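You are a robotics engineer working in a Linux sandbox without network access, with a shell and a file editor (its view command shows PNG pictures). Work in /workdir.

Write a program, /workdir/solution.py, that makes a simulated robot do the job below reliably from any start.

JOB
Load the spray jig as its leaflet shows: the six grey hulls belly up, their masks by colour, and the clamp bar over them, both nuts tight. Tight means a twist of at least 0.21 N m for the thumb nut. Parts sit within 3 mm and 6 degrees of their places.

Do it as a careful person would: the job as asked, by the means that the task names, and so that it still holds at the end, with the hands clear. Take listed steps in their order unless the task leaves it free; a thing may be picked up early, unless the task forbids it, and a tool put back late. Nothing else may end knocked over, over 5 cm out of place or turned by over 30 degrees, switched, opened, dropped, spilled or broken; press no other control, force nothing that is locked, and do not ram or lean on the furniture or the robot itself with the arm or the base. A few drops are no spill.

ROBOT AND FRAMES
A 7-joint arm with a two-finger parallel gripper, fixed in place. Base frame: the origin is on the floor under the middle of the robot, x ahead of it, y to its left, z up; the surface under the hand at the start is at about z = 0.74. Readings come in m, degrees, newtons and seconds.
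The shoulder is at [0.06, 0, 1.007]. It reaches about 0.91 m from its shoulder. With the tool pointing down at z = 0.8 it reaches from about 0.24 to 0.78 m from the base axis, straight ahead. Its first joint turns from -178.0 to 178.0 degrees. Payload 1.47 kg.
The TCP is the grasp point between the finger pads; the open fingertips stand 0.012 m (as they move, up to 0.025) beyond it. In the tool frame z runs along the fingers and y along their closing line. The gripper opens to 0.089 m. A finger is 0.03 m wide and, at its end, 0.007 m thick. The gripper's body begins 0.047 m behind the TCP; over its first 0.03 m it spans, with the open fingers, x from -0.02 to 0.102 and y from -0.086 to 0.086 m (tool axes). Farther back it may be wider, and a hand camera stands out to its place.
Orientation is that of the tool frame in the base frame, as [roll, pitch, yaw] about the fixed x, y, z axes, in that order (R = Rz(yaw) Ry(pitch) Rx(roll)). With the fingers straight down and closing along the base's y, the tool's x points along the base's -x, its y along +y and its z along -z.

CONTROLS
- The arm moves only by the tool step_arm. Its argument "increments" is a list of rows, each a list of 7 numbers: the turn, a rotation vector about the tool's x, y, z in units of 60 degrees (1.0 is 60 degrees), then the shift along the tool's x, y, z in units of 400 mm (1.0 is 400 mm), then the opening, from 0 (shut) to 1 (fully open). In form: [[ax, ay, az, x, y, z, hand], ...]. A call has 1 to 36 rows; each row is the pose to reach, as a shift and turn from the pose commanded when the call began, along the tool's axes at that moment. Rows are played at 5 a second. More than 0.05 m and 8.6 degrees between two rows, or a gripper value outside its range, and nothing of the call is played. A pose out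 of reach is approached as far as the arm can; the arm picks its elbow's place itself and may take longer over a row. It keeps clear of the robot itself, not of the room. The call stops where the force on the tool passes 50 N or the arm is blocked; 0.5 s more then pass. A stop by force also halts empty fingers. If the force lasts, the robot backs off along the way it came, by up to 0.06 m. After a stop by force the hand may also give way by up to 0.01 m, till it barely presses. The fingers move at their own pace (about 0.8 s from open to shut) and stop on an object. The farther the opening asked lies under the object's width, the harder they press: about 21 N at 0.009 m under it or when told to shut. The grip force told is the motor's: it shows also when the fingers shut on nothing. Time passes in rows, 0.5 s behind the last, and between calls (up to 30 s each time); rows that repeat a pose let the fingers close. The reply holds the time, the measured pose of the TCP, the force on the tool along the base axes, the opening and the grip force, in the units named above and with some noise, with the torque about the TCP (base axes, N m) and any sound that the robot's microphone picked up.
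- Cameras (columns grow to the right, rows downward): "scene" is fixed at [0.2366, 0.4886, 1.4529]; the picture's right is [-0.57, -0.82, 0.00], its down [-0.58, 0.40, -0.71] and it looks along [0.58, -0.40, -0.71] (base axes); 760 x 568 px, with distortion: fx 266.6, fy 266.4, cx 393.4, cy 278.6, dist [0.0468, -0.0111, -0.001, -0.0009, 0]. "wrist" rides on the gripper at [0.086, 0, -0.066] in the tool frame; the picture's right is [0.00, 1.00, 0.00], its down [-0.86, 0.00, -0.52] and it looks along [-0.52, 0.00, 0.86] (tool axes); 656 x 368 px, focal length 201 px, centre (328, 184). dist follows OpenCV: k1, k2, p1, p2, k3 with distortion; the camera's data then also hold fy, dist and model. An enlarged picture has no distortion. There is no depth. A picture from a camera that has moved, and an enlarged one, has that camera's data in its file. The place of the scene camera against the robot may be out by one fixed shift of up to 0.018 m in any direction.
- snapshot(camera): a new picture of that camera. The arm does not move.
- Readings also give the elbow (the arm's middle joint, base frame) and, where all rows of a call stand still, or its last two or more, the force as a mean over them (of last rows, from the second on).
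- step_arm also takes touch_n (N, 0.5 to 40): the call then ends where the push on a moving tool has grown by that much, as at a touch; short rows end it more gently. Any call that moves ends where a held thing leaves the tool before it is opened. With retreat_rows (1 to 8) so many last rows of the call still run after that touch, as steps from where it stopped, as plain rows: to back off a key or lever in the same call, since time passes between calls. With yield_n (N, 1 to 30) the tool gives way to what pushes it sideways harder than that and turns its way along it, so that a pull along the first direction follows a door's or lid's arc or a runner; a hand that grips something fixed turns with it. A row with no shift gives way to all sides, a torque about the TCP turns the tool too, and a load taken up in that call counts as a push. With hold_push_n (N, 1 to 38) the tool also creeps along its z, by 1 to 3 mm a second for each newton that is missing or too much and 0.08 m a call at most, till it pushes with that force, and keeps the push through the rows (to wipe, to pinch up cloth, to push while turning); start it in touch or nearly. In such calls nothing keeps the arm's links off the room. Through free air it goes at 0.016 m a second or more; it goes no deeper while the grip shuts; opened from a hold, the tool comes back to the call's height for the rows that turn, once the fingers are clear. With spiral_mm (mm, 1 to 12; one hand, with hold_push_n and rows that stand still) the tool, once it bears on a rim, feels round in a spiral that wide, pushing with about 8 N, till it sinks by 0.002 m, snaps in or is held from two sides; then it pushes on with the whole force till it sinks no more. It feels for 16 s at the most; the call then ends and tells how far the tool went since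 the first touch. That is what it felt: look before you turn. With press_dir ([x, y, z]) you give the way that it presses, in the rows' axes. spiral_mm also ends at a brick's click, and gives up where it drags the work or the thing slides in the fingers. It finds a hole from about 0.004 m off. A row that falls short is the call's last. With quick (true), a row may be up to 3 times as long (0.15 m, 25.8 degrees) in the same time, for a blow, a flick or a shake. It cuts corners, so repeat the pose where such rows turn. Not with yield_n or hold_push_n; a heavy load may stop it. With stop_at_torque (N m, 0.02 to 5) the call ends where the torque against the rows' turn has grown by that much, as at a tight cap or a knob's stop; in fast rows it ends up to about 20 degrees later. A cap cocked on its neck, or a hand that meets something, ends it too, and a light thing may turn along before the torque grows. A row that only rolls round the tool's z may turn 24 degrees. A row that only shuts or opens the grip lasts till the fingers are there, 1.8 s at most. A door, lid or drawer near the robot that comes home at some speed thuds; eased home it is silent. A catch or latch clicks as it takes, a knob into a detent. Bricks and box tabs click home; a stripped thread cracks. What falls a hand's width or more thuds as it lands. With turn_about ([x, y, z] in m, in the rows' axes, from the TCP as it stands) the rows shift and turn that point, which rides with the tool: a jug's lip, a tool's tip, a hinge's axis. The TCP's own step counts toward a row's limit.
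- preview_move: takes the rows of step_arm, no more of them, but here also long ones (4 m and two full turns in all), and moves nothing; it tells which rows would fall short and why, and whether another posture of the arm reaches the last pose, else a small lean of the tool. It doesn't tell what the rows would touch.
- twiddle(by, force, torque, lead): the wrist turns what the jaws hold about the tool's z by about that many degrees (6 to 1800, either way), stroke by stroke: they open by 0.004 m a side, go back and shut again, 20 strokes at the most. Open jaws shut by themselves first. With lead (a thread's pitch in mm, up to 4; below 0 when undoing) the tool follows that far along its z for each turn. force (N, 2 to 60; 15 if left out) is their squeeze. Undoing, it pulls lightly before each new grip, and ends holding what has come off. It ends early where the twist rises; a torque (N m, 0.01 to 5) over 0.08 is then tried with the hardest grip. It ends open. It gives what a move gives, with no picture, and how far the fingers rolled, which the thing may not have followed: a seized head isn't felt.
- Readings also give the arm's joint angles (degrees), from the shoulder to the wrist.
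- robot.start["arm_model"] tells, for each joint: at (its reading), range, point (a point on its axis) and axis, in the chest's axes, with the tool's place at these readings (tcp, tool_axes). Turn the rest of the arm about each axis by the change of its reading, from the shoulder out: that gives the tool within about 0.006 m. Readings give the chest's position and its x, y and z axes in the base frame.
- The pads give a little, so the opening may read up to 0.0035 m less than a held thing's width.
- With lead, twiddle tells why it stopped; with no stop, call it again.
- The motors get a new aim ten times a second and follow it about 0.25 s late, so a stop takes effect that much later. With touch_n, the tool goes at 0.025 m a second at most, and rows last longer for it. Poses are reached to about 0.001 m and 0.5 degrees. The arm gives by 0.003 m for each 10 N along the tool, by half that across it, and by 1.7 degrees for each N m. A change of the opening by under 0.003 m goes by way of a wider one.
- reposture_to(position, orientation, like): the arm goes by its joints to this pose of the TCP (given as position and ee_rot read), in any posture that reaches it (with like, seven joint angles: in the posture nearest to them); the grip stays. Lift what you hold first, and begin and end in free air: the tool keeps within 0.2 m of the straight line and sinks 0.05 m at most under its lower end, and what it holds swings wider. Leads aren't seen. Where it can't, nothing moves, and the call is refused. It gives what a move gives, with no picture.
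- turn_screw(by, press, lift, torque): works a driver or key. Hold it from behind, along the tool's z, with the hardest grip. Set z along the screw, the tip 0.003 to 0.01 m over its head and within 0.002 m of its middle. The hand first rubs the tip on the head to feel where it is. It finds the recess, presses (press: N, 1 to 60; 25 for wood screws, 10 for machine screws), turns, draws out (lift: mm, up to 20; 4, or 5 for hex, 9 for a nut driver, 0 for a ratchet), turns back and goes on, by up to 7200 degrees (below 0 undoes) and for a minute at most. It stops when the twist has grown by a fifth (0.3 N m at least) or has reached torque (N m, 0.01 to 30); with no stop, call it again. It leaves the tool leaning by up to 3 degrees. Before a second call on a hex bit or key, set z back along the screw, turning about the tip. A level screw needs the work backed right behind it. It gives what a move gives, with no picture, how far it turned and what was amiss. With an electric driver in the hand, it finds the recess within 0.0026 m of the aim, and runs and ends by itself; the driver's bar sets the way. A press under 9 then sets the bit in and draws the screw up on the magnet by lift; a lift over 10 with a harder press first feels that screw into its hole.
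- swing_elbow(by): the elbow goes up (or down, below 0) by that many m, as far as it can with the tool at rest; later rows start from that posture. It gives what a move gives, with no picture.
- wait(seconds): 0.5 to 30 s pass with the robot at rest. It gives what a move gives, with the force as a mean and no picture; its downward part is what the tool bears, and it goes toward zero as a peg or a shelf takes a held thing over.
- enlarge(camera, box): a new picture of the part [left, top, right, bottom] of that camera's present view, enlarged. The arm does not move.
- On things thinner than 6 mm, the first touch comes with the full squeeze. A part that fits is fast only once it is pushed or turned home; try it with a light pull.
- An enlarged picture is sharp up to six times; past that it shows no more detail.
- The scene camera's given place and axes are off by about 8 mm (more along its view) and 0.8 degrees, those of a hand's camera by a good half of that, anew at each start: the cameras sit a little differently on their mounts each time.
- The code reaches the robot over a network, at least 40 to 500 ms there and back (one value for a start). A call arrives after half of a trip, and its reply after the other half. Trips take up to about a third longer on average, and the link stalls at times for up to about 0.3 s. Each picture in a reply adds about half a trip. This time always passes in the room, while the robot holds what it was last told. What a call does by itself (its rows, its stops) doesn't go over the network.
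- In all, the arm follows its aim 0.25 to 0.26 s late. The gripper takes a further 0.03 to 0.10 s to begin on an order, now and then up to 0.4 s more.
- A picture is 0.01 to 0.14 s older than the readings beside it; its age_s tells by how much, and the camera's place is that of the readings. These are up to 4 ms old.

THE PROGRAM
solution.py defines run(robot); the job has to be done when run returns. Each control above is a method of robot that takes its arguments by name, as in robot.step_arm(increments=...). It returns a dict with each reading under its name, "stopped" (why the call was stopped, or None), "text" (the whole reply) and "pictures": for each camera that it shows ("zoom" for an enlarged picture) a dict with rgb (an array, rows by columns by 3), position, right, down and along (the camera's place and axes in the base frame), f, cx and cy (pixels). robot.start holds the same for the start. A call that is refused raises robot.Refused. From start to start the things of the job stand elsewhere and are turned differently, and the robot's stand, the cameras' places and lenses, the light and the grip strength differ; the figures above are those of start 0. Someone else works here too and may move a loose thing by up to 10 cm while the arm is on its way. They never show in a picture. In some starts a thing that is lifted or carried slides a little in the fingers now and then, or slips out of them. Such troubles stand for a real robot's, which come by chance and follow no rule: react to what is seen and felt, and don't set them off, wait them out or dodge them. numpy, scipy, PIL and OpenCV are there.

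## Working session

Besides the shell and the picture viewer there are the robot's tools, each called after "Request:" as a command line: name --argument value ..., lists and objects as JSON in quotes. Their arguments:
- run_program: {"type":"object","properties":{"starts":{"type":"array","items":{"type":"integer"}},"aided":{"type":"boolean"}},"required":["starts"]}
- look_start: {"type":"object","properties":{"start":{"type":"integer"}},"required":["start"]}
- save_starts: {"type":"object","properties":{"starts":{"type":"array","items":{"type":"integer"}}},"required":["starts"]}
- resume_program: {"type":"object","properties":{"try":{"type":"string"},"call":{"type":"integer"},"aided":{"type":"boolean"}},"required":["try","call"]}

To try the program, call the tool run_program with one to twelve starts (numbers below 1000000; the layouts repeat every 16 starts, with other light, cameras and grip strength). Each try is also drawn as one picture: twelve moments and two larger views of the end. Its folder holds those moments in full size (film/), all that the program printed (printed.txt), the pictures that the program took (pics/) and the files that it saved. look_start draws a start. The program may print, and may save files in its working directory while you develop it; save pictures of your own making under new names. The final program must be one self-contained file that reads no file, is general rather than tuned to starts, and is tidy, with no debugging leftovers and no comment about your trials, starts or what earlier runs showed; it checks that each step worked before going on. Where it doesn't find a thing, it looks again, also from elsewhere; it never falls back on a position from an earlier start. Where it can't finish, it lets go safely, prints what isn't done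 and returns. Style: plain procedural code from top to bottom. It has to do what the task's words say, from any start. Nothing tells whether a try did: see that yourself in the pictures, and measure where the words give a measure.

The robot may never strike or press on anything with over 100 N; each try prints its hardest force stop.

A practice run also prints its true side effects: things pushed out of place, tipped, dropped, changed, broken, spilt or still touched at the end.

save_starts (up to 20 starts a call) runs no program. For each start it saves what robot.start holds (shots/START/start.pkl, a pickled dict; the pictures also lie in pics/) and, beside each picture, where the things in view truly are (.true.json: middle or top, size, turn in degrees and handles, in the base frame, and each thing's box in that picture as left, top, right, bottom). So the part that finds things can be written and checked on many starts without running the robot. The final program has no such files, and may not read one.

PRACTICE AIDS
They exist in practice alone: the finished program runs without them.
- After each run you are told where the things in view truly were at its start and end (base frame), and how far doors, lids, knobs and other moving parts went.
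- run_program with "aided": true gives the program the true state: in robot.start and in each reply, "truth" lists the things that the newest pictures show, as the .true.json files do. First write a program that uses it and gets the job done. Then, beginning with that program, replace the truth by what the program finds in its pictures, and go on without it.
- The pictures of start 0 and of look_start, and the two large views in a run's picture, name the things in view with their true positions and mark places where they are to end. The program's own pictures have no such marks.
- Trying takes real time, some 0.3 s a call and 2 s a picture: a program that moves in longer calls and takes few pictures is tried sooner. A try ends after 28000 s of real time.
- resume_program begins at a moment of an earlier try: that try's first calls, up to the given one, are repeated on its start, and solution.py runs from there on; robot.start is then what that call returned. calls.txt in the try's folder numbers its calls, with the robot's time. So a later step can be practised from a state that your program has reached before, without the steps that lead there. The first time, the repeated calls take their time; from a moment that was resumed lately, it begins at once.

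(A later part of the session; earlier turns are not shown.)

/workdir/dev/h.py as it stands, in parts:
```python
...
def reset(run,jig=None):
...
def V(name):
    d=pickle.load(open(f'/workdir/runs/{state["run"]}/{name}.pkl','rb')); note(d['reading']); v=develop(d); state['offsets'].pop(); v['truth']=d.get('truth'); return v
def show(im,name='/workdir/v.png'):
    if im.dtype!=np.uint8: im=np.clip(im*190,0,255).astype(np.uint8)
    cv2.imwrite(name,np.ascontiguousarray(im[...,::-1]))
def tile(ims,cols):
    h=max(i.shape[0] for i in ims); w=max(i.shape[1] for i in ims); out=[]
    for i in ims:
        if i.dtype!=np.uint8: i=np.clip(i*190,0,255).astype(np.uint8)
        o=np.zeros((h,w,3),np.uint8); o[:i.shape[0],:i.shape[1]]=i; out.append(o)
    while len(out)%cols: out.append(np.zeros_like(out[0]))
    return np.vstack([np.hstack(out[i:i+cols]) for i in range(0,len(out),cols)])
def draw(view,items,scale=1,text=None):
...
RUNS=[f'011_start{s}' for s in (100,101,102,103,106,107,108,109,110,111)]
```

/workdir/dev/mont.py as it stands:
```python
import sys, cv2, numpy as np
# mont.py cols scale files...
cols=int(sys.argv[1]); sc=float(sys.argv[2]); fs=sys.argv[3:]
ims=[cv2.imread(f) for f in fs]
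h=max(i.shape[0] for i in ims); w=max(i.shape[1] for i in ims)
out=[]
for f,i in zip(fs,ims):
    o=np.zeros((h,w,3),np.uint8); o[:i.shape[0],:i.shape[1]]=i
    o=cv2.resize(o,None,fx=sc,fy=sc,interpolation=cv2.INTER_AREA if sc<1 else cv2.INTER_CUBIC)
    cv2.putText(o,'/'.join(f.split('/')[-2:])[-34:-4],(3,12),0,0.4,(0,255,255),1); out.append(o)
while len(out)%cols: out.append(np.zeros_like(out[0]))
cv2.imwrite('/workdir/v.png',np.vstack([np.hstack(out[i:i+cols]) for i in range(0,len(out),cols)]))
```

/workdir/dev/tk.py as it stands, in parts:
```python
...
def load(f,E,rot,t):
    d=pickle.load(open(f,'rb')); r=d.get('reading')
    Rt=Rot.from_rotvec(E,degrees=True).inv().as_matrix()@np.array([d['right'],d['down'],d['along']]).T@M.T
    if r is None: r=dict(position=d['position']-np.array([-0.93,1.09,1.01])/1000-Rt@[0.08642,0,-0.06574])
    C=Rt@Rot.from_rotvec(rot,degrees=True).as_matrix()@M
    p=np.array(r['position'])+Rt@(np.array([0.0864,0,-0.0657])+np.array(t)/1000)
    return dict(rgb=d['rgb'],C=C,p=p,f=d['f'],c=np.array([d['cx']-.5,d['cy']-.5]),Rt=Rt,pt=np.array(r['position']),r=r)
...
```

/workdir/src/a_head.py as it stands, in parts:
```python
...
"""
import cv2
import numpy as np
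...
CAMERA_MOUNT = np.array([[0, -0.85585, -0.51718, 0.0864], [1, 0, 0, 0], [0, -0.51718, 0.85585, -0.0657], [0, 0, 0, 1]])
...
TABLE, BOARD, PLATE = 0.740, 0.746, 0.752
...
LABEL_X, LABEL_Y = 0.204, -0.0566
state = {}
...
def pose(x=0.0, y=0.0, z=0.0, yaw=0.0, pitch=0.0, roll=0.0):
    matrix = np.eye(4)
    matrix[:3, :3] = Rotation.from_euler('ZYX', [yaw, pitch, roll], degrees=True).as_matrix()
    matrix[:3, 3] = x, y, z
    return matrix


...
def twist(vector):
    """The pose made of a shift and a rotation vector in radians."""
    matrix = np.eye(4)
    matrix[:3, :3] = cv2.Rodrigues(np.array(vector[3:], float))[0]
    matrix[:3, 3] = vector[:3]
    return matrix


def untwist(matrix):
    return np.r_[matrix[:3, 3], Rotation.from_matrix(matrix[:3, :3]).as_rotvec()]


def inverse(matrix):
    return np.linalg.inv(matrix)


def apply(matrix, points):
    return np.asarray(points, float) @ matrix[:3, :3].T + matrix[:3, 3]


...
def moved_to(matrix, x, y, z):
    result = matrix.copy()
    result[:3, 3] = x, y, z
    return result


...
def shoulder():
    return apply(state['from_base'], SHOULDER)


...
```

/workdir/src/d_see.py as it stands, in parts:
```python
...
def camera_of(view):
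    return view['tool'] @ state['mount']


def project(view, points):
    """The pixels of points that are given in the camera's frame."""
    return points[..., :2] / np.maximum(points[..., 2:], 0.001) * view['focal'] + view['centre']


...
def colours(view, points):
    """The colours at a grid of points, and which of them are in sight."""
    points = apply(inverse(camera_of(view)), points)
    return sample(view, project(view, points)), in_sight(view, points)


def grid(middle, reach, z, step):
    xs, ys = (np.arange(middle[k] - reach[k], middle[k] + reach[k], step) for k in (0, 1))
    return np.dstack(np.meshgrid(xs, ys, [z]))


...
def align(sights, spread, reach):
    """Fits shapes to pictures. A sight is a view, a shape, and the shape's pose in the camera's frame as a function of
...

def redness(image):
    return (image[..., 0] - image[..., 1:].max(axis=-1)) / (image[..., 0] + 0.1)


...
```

View /workdir/v.png

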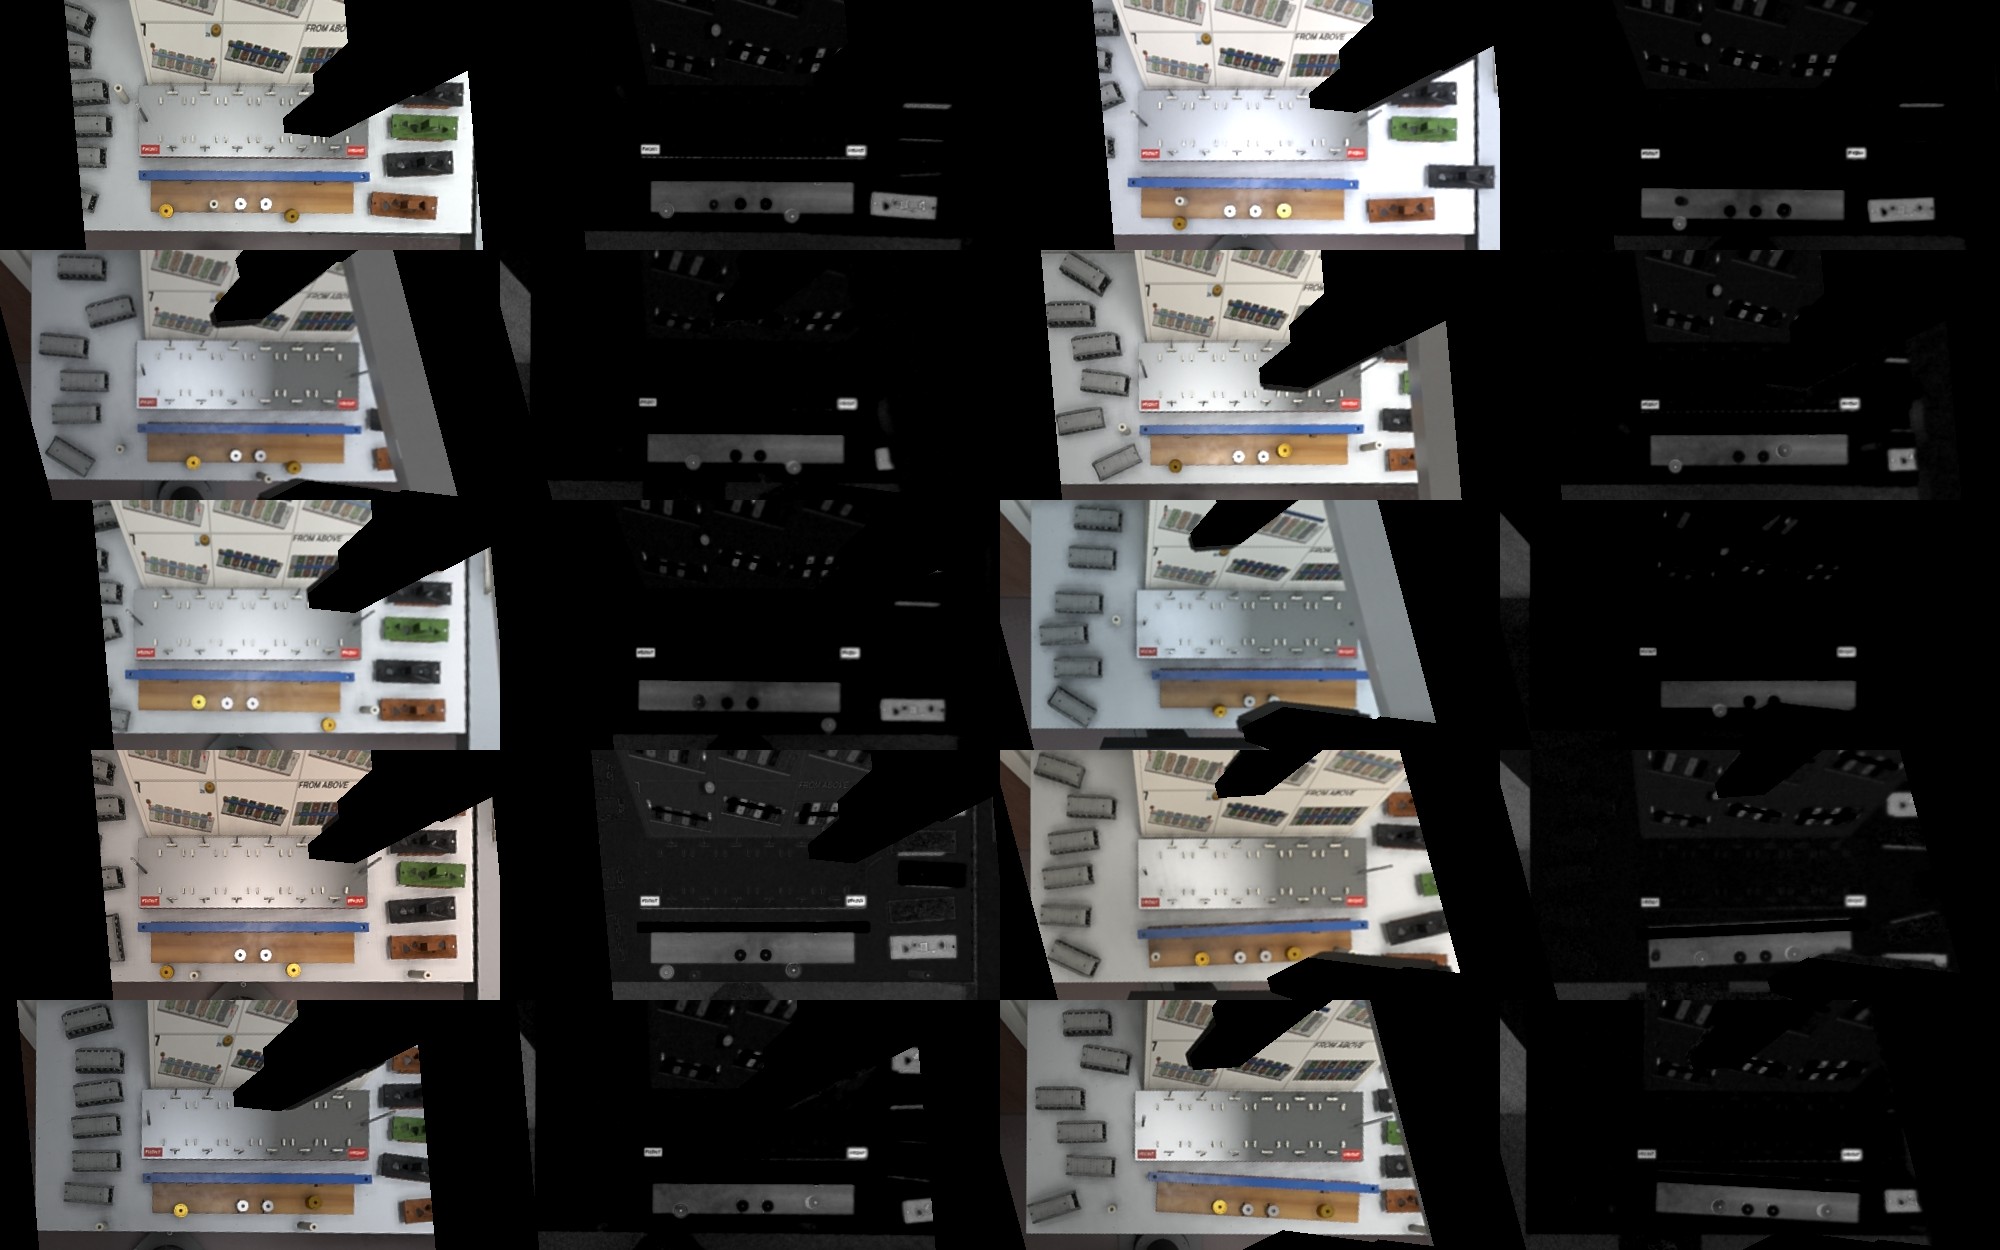

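```bash
cd /workdir; python3 - <<'E'
s=open('/workdir/src/d_see.py').read()
i=s.index('def redness')
s=s[:i]
open('/workdir/src/d_see.py','w').write(s)
E
cat > src/e_jig.py <<'E'
# ---------------------------------------------------------------- the jig and its leaflet

def balance(view):
    """Takes the bright things in a view to be white."""
    image = view['image'].reshape(-1, 3)
    low, high = np.percentile(image.sum(axis=1), (75, 90))
    white = np.median(image[(image.sum(axis=1) >= low) & (image.sum(axis=1) <= high)], axis=0)
    view['image'] /= white
    state['white'] = state['white'] * white


def labels_in(view, middle, reach, step):
    """The middles of the red patches that have the size of the jig's labels."""
    points = grid(middle, (reach, reach), PLATE, step)
    image, seen = colours(view, points)
    red, green, blue = image.transpose(2, 0, 1)
    count, patches = cv2.connectedComponents(np.uint8(seen & (np.minimum(red - 2 * green + blue, red - blue) > 0.25 * red + 0.03)))
    found = []
    for number in range(1, count):
        centre, sides, _ = cv2.minAreaRect(np.float32(points[patches == number][:, :2] * 1000))
        if 11 < min(sides) < 26 and 28 < max(sides) < 46:
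            found.append(np.array([*centre, 1000 * PLATE]) / 1000)
    return found


def jig_in(view):
    """The jig's pose from two labels with grey plate between them, or None."""
    for left, right in permutations(labels_in(view, view['tool'][:2, 3], 0.6, 0.002), 2):
        x, y, _ = right - left
        jig = pose(*(left + right)[:2] / 2, 0, np.degrees(np.arctan2(y, x))) @ pose(y=-LABEL_Y)
        if abs(np.hypot(x, y) - 2 * LABEL_X) < 0.025 and apply(inverse(jig), shoulder())[1] < 0:
            image, seen = colours(view, apply(jig, grid((0, -0.04), (0.17, 0.02), PLATE, 0.004)))
            if np.mean((np.ptp(image, axis=2) < 0.15) & (image.min(axis=2) > 0.3) & seen) > 0.75:
                return jig
    return None


def fit_labels(sightings, mount_spread):
    """Finds the jig's pose, and how the camera really sits on the hand, from close pictures of the two labels."""
    def place(view, side, base):
        return lambda values: (inverse(camera_of(view) @ twist((base + values)[:6])) @ shifted_jig(base + values)
                               @ pose(side * LABEL_X, LABEL_Y, PLATE))

    def shifted_jig(values):
        return state['jig'] @ pose(values[6], values[7], 0, np.degrees(values[8]))

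    def misfit(values):
        return np.hstack([values / spread] + [project(view, place(view, side, 0)(values)[:3, 3]) - pixel for view, side, pixel in sightings])

    spread = np.r_[np.repeat([0.004, 0.02], 3) * mount_spread, 0.02, 0.02, 0.05]
    rough = least_squares(misfit, np.zeros(9), x_scale=spread, loss='soft_l1', f_scale=3).x
    fine, support = align([(view, SHAPES['label'], place(view, side, rough)) for view, side, _ in sightings], spread, 10)
    state['jig'], state['mount'] = shifted_jig(rough + fine), state['mount'] @ twist((rough + fine)[:6])
    return support


def sight_label(view, side):
    """A list with the sighting of a label in a view, if it is there."""
    found = labels_in(view, apply(state['jig'], [side * LABEL_X, LABEL_Y, PLATE]), 0.05, 0.0005)
    return [(view, side, project(view, apply(inverse(camera_of(view)), point))) for point in found[:1]]


E
sed -i 's/^import cv2$/from itertools import permutations\n\nimport cv2/' src/a_head.py
cat >> dev/h.py <<'E'
def calibrated(r):
    J=reset(r); state['from_base']=inverse(J); state['jig']=np.eye(4)
    balance(V('scan15'))
    S=[]
    for n,side in zip('012345',(-1,1,-1,-1,1,1)): S+=sight_label(V('c'+n),side)
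    sup=fit_labels(S,1)
    return J,S,sup
E
cat > /tmp/t2.py <<'E'
exec(open('/workdir/dev/h.py').read())
ims=[]
for r in RUNS:
    J=reset(r); balance(V('scan15')); out=[]
    for n in ('scan15','scan50'):
        if not os.path.exists(f'/workdir/runs/{r}/{n}.pkl'): continue
        j=jig_in(V(n)); out.append(None if j is None else (untwist(inverse(J)@j)[[0,1,5]]*[1000,1000,57.3]).round(1).tolist())
    t=time.time(); J,S,sup=calibrated(r); t=time.time()-t
    print(r,state['white'],out,len(S),round(sup,2),'jig',untwist(state['jig'])[[0,1,5]]*[1000,1000,57.3],'mount',untwist(inverse(CAMERA_MOUNT)@state['mount'])*np.repeat([1000,57.3],3),round(t,1))
    res=[]
    for v,side,_ in S:
        P=state['jig']@pose(side*LABEL_X,LABEL_Y,PLATE)
        x,su=align([(v,SHAPES['label'],lambda x:inverse(camera_of(v))@P@twist([x[0],x[1],0,0,0,x[2]]))],[.002,.002,.02],6)
        res.append(x*[1000,1000,57.3])
    print('    ',np.array(res).ravel())
E
python3 /tmp/t2.py
```

```text
011_start100 [192. 194. 190.] [None, [6.2, 5.8, -0.4]] 6 0.88 jig [0.41 0.27 0.02] mount [-0.43 -2.44  1.59  0.19 -0.37 -0.5 ] 0.3
     [ 0.02  0.03 -0.   -0.03  0.02  0.    0.16  0.01 -0.02  0.06 -0.02  0.02 -0.1   0.01  0.03 -0.07 -0.01  0.01]
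011_start101 [223. 224. 228.] [None, [5.5, -1.5, 0.0]] 6 0.77 jig [-0.06 -0.36 -0.  ] mount [ 2.27 -4.13  3.1   0.22 -0.01  0.13] 0.3
     [ 0.24 -0.02 -0.02 -0.25  0.    0.03  0.09 -0.11 -0.01 -0.01  0.05  0.01 -0.39 -0.09  0.03  0.05  0.04 -0.  ]
011_start102 [134. 135. 136.] [[-5.2, -0.8, -0.6]] 6 0.88 jig [-0.14  0.19  0.05] mount [-0.16  2.69 -8.38 -0.03 -0.2  -0.51] 0.3
     [-0.1   0.03 -0.01  0.1  -0.01 -0.01  0.09  0.06 -0.03 -0.01 -0.04  0.04  0.12  0.03  0.02 -0.13 -0.01 -0.03]
011_start103 [195. 193. 189.] [None, [-1.1, -2.8, 0.2]] 6 0.9 jig [ 0.17 -0.49  0.  ] mount [ 0.45 -0.35 -9.13  0.1  -0.13  0.21] 0.3
     [ 0.01  0.    0.02  0.03  0.02  0.01  0.03  0.01 -0.01  0.05 -0.01  0.03 -0.1   0.02  0.01 -0.03 -0.02 -0.03]
011_start106 [159. 163. 164.] [None, [-4.9, -0.1, -0.1]] 6 0.82 jig [-0.02 -0.31 -0.01] mount [-0.92  0.64  1.32 -0.45  0.09  0.04] 0.3
     [-0.15  0.01 -0.01  0.18  0.02  0.03 -0.09  0.05  0.05  0.07 -0.02  0.03 -0.03  0.05  0.03 -0.64 -0.04  0.16]
011_start107 [150. 157. 157.] [[-5.5, 1.7, -0.1]] 6 0.88 jig [-0.17 -0.    0.02] mount [ -1.49   1.08 -10.02   0.    -0.13  -0.12] 0.3
     [ 0.07  0.01  0.01 -0.06 -0.03  0.    0.13 -0.03 -0.   -0.07  0.01  0.04  0.02 -0.05  0.05 -0.02  0.03  0.01]
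011_start108 [173. 161. 152.] [None, [5.1, 3.5, 0.1]] 6 0.89 jig [-0.09 -0.27 -0.  ] mount [-4.24 -4.77  3.33  0.12  0.26  0.06] 0.3
     [-0.1   0.03  0.    0.09 -0.01 -0.02  0.06  0.06 -0.01  0.   -0.03  0.02  0.09  0.03  0.02 -0.07 -0.02 -0.01]
011_start109 [167. 162. 152.] [[4.6, 2.5, 0.4]] 6 0.89 jig [-0.1   0.01  0.04] mount [-3.86 -4.61  1.81  0.06  0.52  0.54] 0.3
     [-0.09  0.01 -0.01  0.11  0.    0.04 -0.01  0.04 -0.07  0.02 -0.02  0.02  0.05  0.03  0.02 -0.06 -0.01 -0.05]
011_start110 [165. 165. 164.] [[11.3, -4.7, -0.3], [10.2, 0.3, -0.4]] 6 0.92 jig [-0.03 -0.59  0.  ] mount [-0.58 -4.7  -4.17  0.45 -0.06 -0.39] 0.3
     [ 0.03  0.   -0.01 -0.01 -0.   -0.02  0.03 -0.01 -0.01 -0.01  0.01 -0.02 -0.01 -0.01 -0.01 -0.01  0.01 -0.02]
011_start111 [132. 132. 130.] [[-2.1, -3.0, -0.3]] 6 0.89 jig [-0.06  0.05 -0.  ] mount [-0.01  2.55  2.81 -0.26  0.4  -0.02] 0.3
     [-0.13  0.03 -0.02  0.13  0.01  0.04  0.05  0.06 -0.04 -0.01 -0.04 -0.02  0.11  0.03 -0.02 -0.13 -0.01  0.02]
```

```bash
cd /workdir; cat > /tmp/t2.py <<'E'
exec(open('/workdir/dev/h.py').read())
ims=[]
for r in ('011_start101','011_start106'):
    J,S,sup=calibrated(r)
    for v,side,_ in S:
        P=state['jig']@pose(side*LABEL_X,LABEL_Y,PLATE)
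        ims.append(draw(v,[(SHAPES['label'],P)]))
    print(np.array(state['offsets'])[:6]*np.repeat([1000,57.3],3)-np.median(state['offsets'],0)*np.repeat([1000,57.3],3))
    print([pickle.load(open(f'/workdir/runs/{r}/c{k}.pkl','rb'))['age_s'] for k in range(6)])
show(tile(ims,3))
E
python3 /tmp/t2.py
```

```text
[[ 0.    0.02 -0.2  -0.   -0.04  0.02]
 [ 0.    0.02 -0.2   0.   -0.05  0.02]
 [-0.04 -0.09  0.    0.03  0.04 -0.04]
 [-0.07 -0.07 -0.1   0.01  0.    0.05]
 [-0.23  0.    0.45 -0.03  0.03 -0.02]
 [ 0.21  0.39  0.   -0.01  0.04 -0.01]]
[0.031, 0.035, 0.046, 0.033, 0.044, 0.054]
[[-0.05 -0.12 -0.05  0.01 -0.02  0.02]
 [-0.05 -0.22 -0.05  0.01 -0.02  0.02]
 [ 0.41  0.04  0.1   0.01  0.   -0.09]
 [ 0.    0.   -0.25 -0.03  0.04 -0.07]
 [ 0.05  0.18  0.4  -0.05  0.01 -0.03]
 [-0.26 -0.09  0.15  0.01 -0.01  0.09]]
[0.04, 0.022, 0.048, 0.04, 0.047, 0.049]
```

View /workdir/v.png

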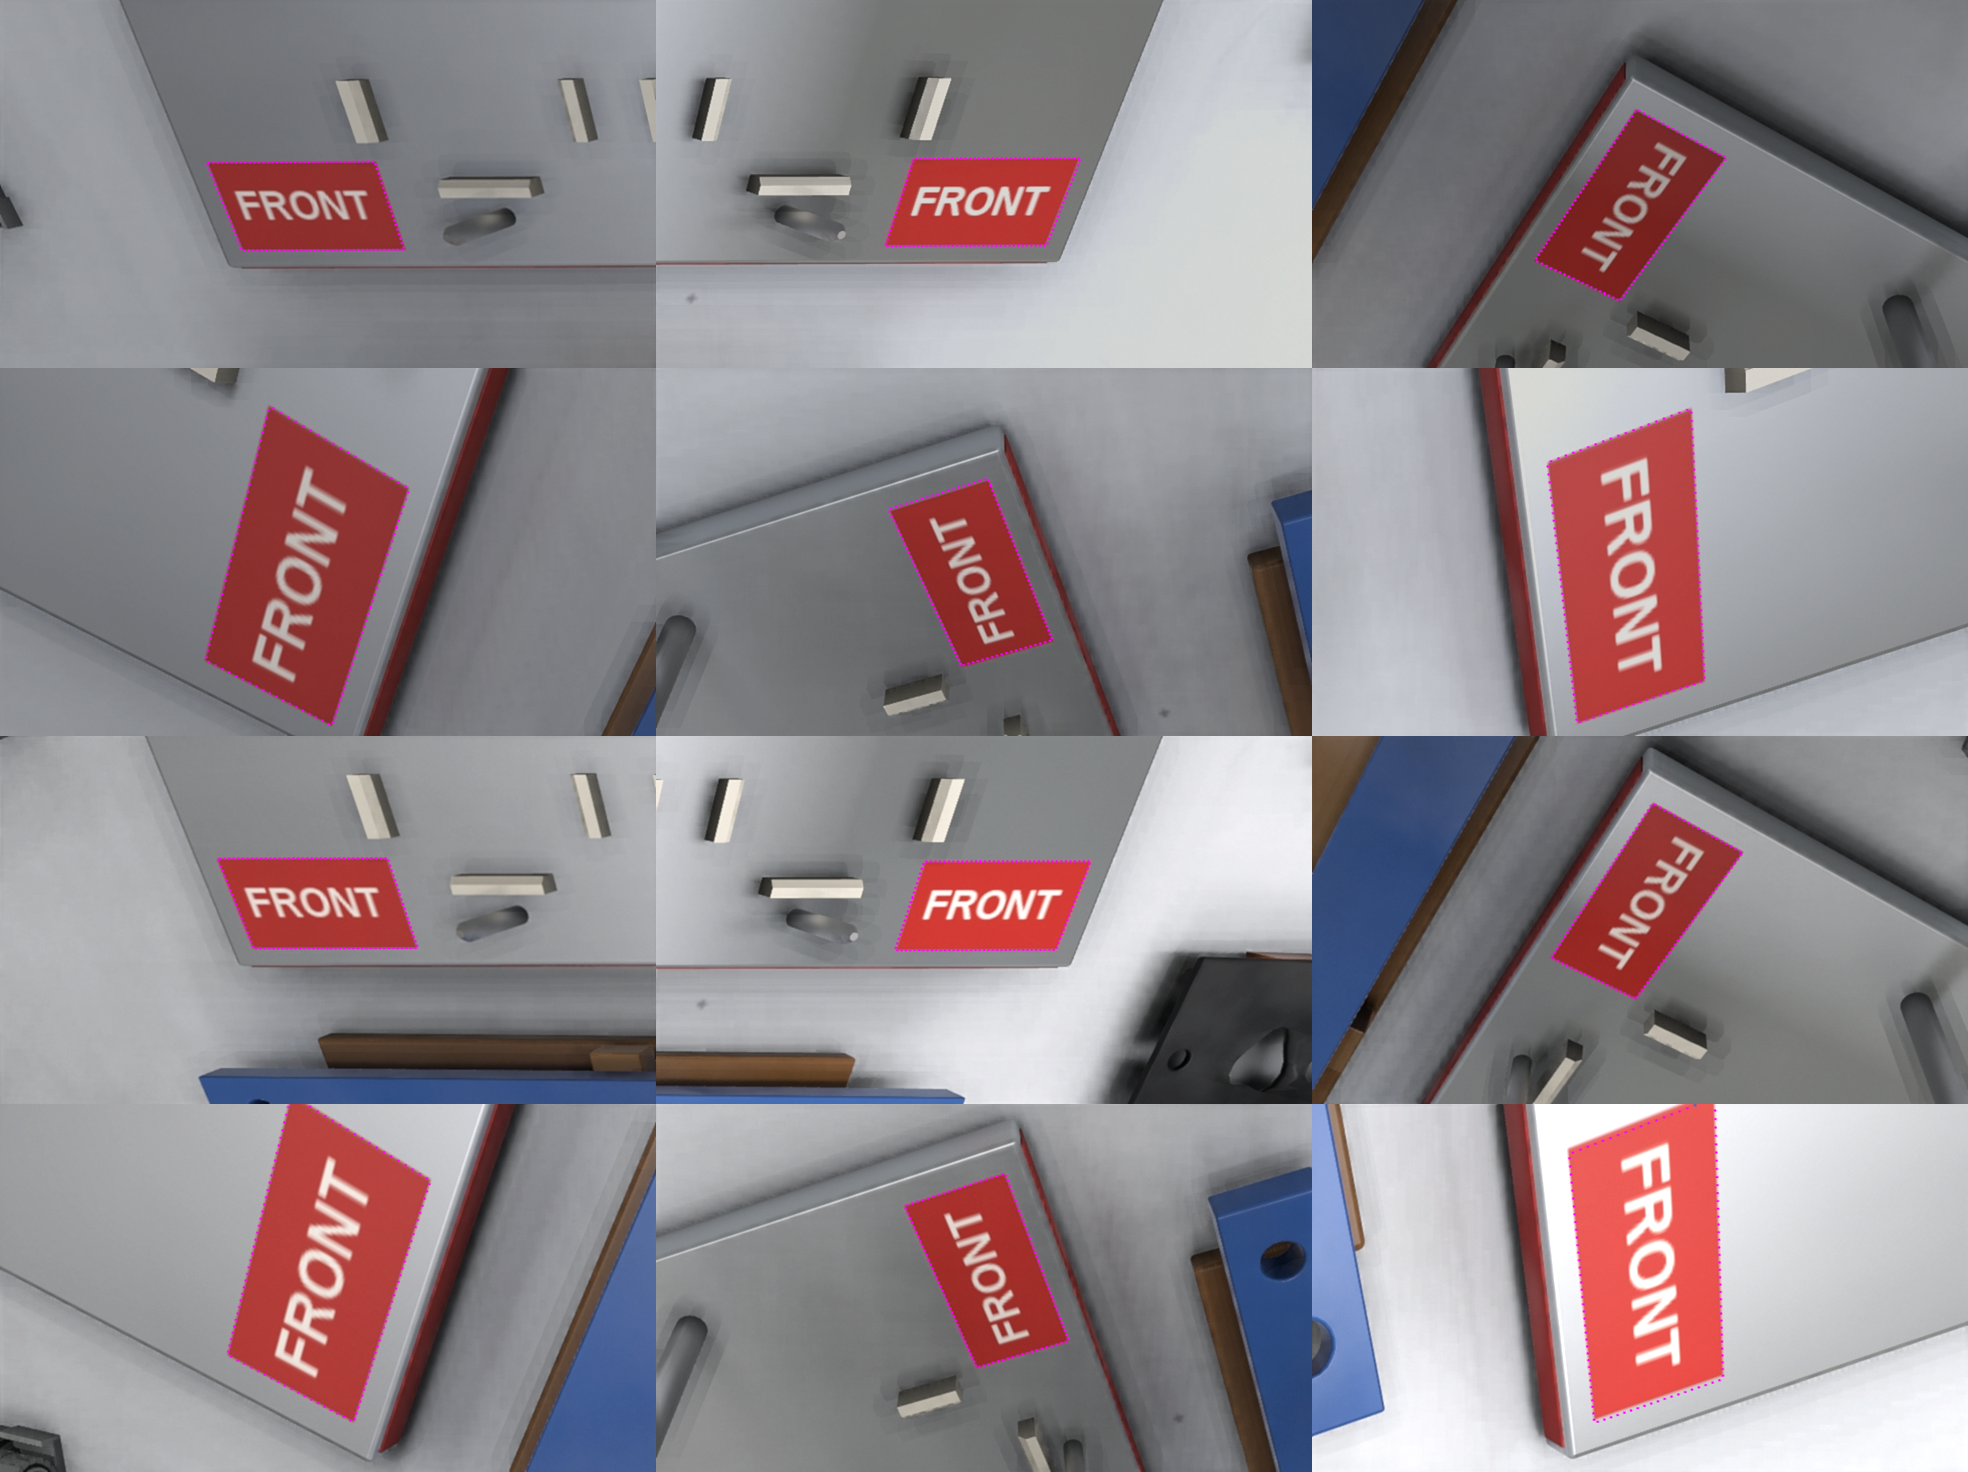

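```bash
cd /workdir; cat > /tmp/t2.py <<'E'
exec(open('/workdir/dev/h.py').read())
C=np.array([[1,-1,0],[1,1,0],[-1,1,0],[-1,-1,0]])*[.0186,.0093,0]
for r in RUNS:
    J,S,sup=calibrated(r); obs=[]
    for k,(v,side,_) in enumerate(S):
        P=state['jig']@pose(side*LABEL_X,LABEL_Y,PLATE)
        pl=lambda x:inverse(camera_of(v))@P@twist(x)
        x,su=align([(v,SHAPES['label'],pl)],[.003,.003,.003,.02,.02,.02],14)
        V('c%d'%k)
        obs.append((v,side,project(v,apply(pl(x),C)),state['tool'].copy()))
    line_=r
    for use,ff in ((0,0),(1,0),(0,1),(0,2)):
        def res(p):
            out=[]
            for v,side,px,rd in obs:
                cam=(rd if use else v['tool'])@state['mount']@twist(p[:6])
                P=pose(p[6],p[7],0,np.degrees(p[8]))@pose(side*(LABEL_X+p[10]*(ff==2)),LABEL_Y,PLATE)
                q=apply(inverse(cam)@P,C); w=dict(v,focal=v['focal']*(1+p[9]*(ff==1)))
                out.append(((project(w,q)-px)*q[:,2:]/v['focal']*1000).ravel())
            return np.r_[np.hstack(out),p[9:]*1e-3]
        o=least_squares(res,np.zeros(11)); line_+=' | %.3f'%np.sqrt(np.mean(o.fun**2))+(' f%+.4f'%o.x[9] if ff==1 else ' lx%+.2f'%(o.x[10]*1000) if ff==2 else '')+' '+str(o.x[:3]*1000)
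    print(line_)
E
python3 /tmp/t2.py
```

```text
011_start100 | 0.060 [-0.01 -0.01  0.02] | 0.065 [0.2  0.51 0.24] | 0.057 f-0.0009 [-0.   -0.12  0.2 ] | 0.031 lx-0.09 [-0.01 -0.15  0.03]
011_start101 | 0.137 [ 0.01  0.02 -0.14] | 0.057 [-0.1   0.12 -0.17] | 0.095 f-0.0057 [-0.01 -0.6   1.01] | 0.094 lx-0.17 [ 0.   -0.24 -0.12]
011_start102 | 0.072 [ 0.02 -0.04  0.07] | 0.068 [ 0.06 -0.14  0.14] | 0.066 f+0.0018 [ 0.02  0.17 -0.3 ] | 0.071 lx+0.02 [ 0.02 -0.02  0.06]
011_start103 | 0.048 [-0.   -0.02  0.03] | 0.215 [-0.33 -0.73 -0.32] | 0.048 f-0.0005 [ 0.   -0.07  0.12] | 0.042 lx-0.04 [ 0.   -0.09  0.03]
011_start106 | 0.121 [0.19 0.37 0.32] | 0.071 [0.16 0.32 0.31] | 0.105 f+0.0035 [ 0.2   0.78 -0.34] | 0.117 lx-0.05 [0.19 0.29 0.32]
011_start107 | 0.060 [ 0.   -0.01 -0.06] | 0.070 [-0.22 -0.03 -0.16] | 0.051 f-0.0020 [ 0.01 -0.23  0.35] | 0.057 lx-0.03 [ 0.01 -0.06 -0.05]
011_start108 | 0.057 [-0.   -0.05  0.07] | 0.172 [ 0.17 -0.66 -0.03] | 0.052 f+0.0014 [-0.01  0.11 -0.21] | 0.056 lx+0.02 [-0.   -0.01  0.07]
011_start109 | 0.054 [ 0.01 -0.04  0.07] | 0.182 [ 0.2  -0.16  0.18] | 0.046 f+0.0016 [ 0.    0.14 -0.25] | 0.051 lx+0.03 [0.01 0.   0.06]
011_start110 | 0.029 [-0.   -0.01 -0.01] | 0.068 [0.4  0.67 0.16] | 0.027 f-0.0007 [ 0.   -0.08  0.12] | 0.028 lx-0.01 [-0.   -0.03 -0.01]
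011_start111 | 0.071 [ 0.04 -0.04  0.1 ] | 0.069 [ 0.24 -0.12  0.37] | 0.053 f+0.0027 [ 0.03  0.28 -0.4 ] | 0.069 lx+0.03 [0.04 0.   0.1 ]
```

```bash
cd /workdir; cat > /tmp/t2.py <<'E'
exec(open('/workdir/dev/h.py').read())
C=np.array([[1,-1,0],[1,1,0],[-1,1,0],[-1,-1,0]])*[.0186,.0093,0]
for r in RUNS:
    J,S,sup=calibrated(r); obs=[]
    off=np.median(state['offsets'],0); E=inverse(J)[:3,:3]@off[3:]
    for k,(v,side,_) in enumerate(S):
        P=state['jig']@pose(side*LABEL_X,LABEL_Y,PLATE)
        pl=lambda x:inverse(camera_of(v))@P@twist(x)
        x,su=align([(v,SHAPES['label'],pl)],[.003,.003,.003,.02,.02,.02],14)
        obs.append((v,side,project(v,apply(pl(x),C))))
    line_=r+str(np.degrees(E))
    for share in (0,1,-1,None):
        def res(p):
            out=[]
            for v,side,px in obs:
                c=v['tool']@CAMERA_MOUNT
                c=moved_to(twist([0,0,0,*(E*share if share is not None else [p[9],p[10],0])])@c,*c[:3,3])
                cam=c@inverse(CAMERA_MOUNT)@state['mount']@twist(p[:6])
                P=pose(p[6],p[7],0,np.degrees(p[8]))@pose(side*(LABEL_X),LABEL_Y,PLATE)
                q=apply(inverse(cam)@P,C)
                out.append(((project(v,q)-px)*q[:,2:]/v['focal']*1000).ravel())
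            return np.r_[np.hstack(out),p[9:]*1e-3]
        o=least_squares(res,np.zeros(11)); line_+=' | %.3f'%np.sqrt(np.mean(o.fun**2))
    print(line_,np.degrees(o.x[9:]))
E
python3 /tmp/t2.py
```

```text
011_start100[-0.06 -0.1  -0.01] | 0.060 | 0.063 | 0.076 | 0.043 [-0.12  0.04]
011_start101[-0.05 -0.06  0.01] | 0.137 | 0.120 | 0.156 | 0.090 [-0.27 -0.14]
011_start102[-0.03  0.09  0.04] | 0.072 | 0.066 | 0.085 | 0.057 [0.06 0.14]
011_start103[-0.04  0.02  0.04] | 0.048 | 0.048 | 0.053 | 0.046 [-0.04 -0.03]
011_start106[-0.08  0.06  0.08] | 0.121 | 0.118 | 0.130 | 0.107 [0.01 0.2 ]
011_start107[-0.01 -0.05  0.08] | 0.060 | 0.069 | 0.052 | 0.042 [-0.03  0.15]
011_start108[-0.13 -0.05 -0.  ] | 0.057 | 0.090 | 0.051 | 0.040 [0.06 0.12]
011_start109[-0.08 -0.03  0.02] | 0.054 | 0.073 | 0.047 | 0.047 [0.07 0.04]
011_start110[ 0.12 -0.03 -0.02] | 0.029 | 0.058 | 0.042 | 0.026 [-0.02  0.03]
011_start111[-0.02 -0.07 -0.  ] | 0.071 | 0.083 | 0.063 | 0.059 [0.08 0.11]
```

```bash
cd /workdir; cat > /tmp/t2.py <<'E'
exec(open('/workdir/dev/h.py').read())
ims=[]
for r in RUNS:
    J,S,sup=calibrated(r)
    v=V('leaf')
    sheet=pose(0,0.072,TABLE,roll=61)
    im,seen=colours(v,apply(sheet,grid((0.135,0.052),(0.085,0.045),0,0.0005)))
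    ims.append((im*(0.3+0.7*seen[...,None]))[::-1])
show(tile(ims,4))
E
python3 /tmp/t2.py
```

```text
(no output)
```

View /workdir/v.png

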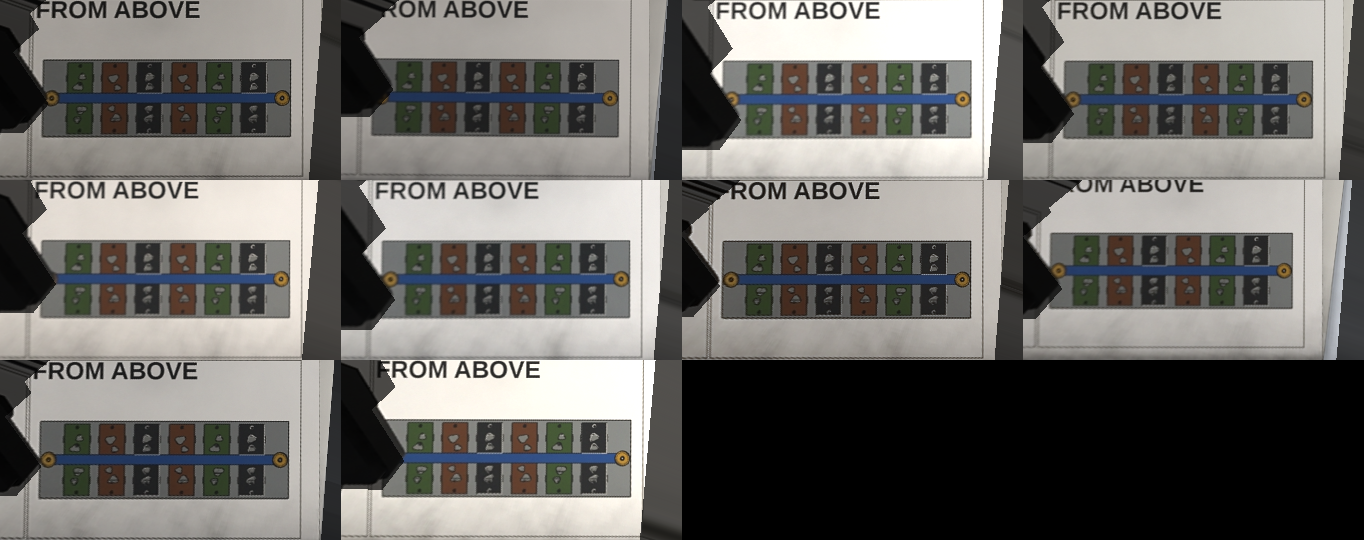

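```bash
cd /workdir; cat >> dev/h.py <<'E'
def start1(run='009_start1'):
    J=reset(run,pose(0.473,0.01,0,-90)); state['from_base']=inverse(J); state['jig']=np.eye(4)
    m=CAMERA_MOUNT.copy(); m[:3,:3]=Rotation.from_rotvec([0.2368,0.2165,-0.5523],degrees=True).as_matrix()@m[:3,:3]; m[:3,3]+=np.array([1.86,0.008,-1.119])/1000
    state['mount']=m; return J
E
r=runs/009_start1; python3 dev/mont.py 3 1 $r/hull1_hover.png $r/hull1_lift.png $r/hull1_above.png $r/mask1_hover.png $r/mask1_lift.png $r/mask1_above.png $r/sleeve0_hover.png $r/sleeve0_lift.png $r/sleeve0_above.png $r/washer0_hover.png $r/washer0_lift.png $r/washer0_above.png $r/nut0_hover.png $r/nut0_lift.png $r/nut0_above.png
```

```text
(no output)
```

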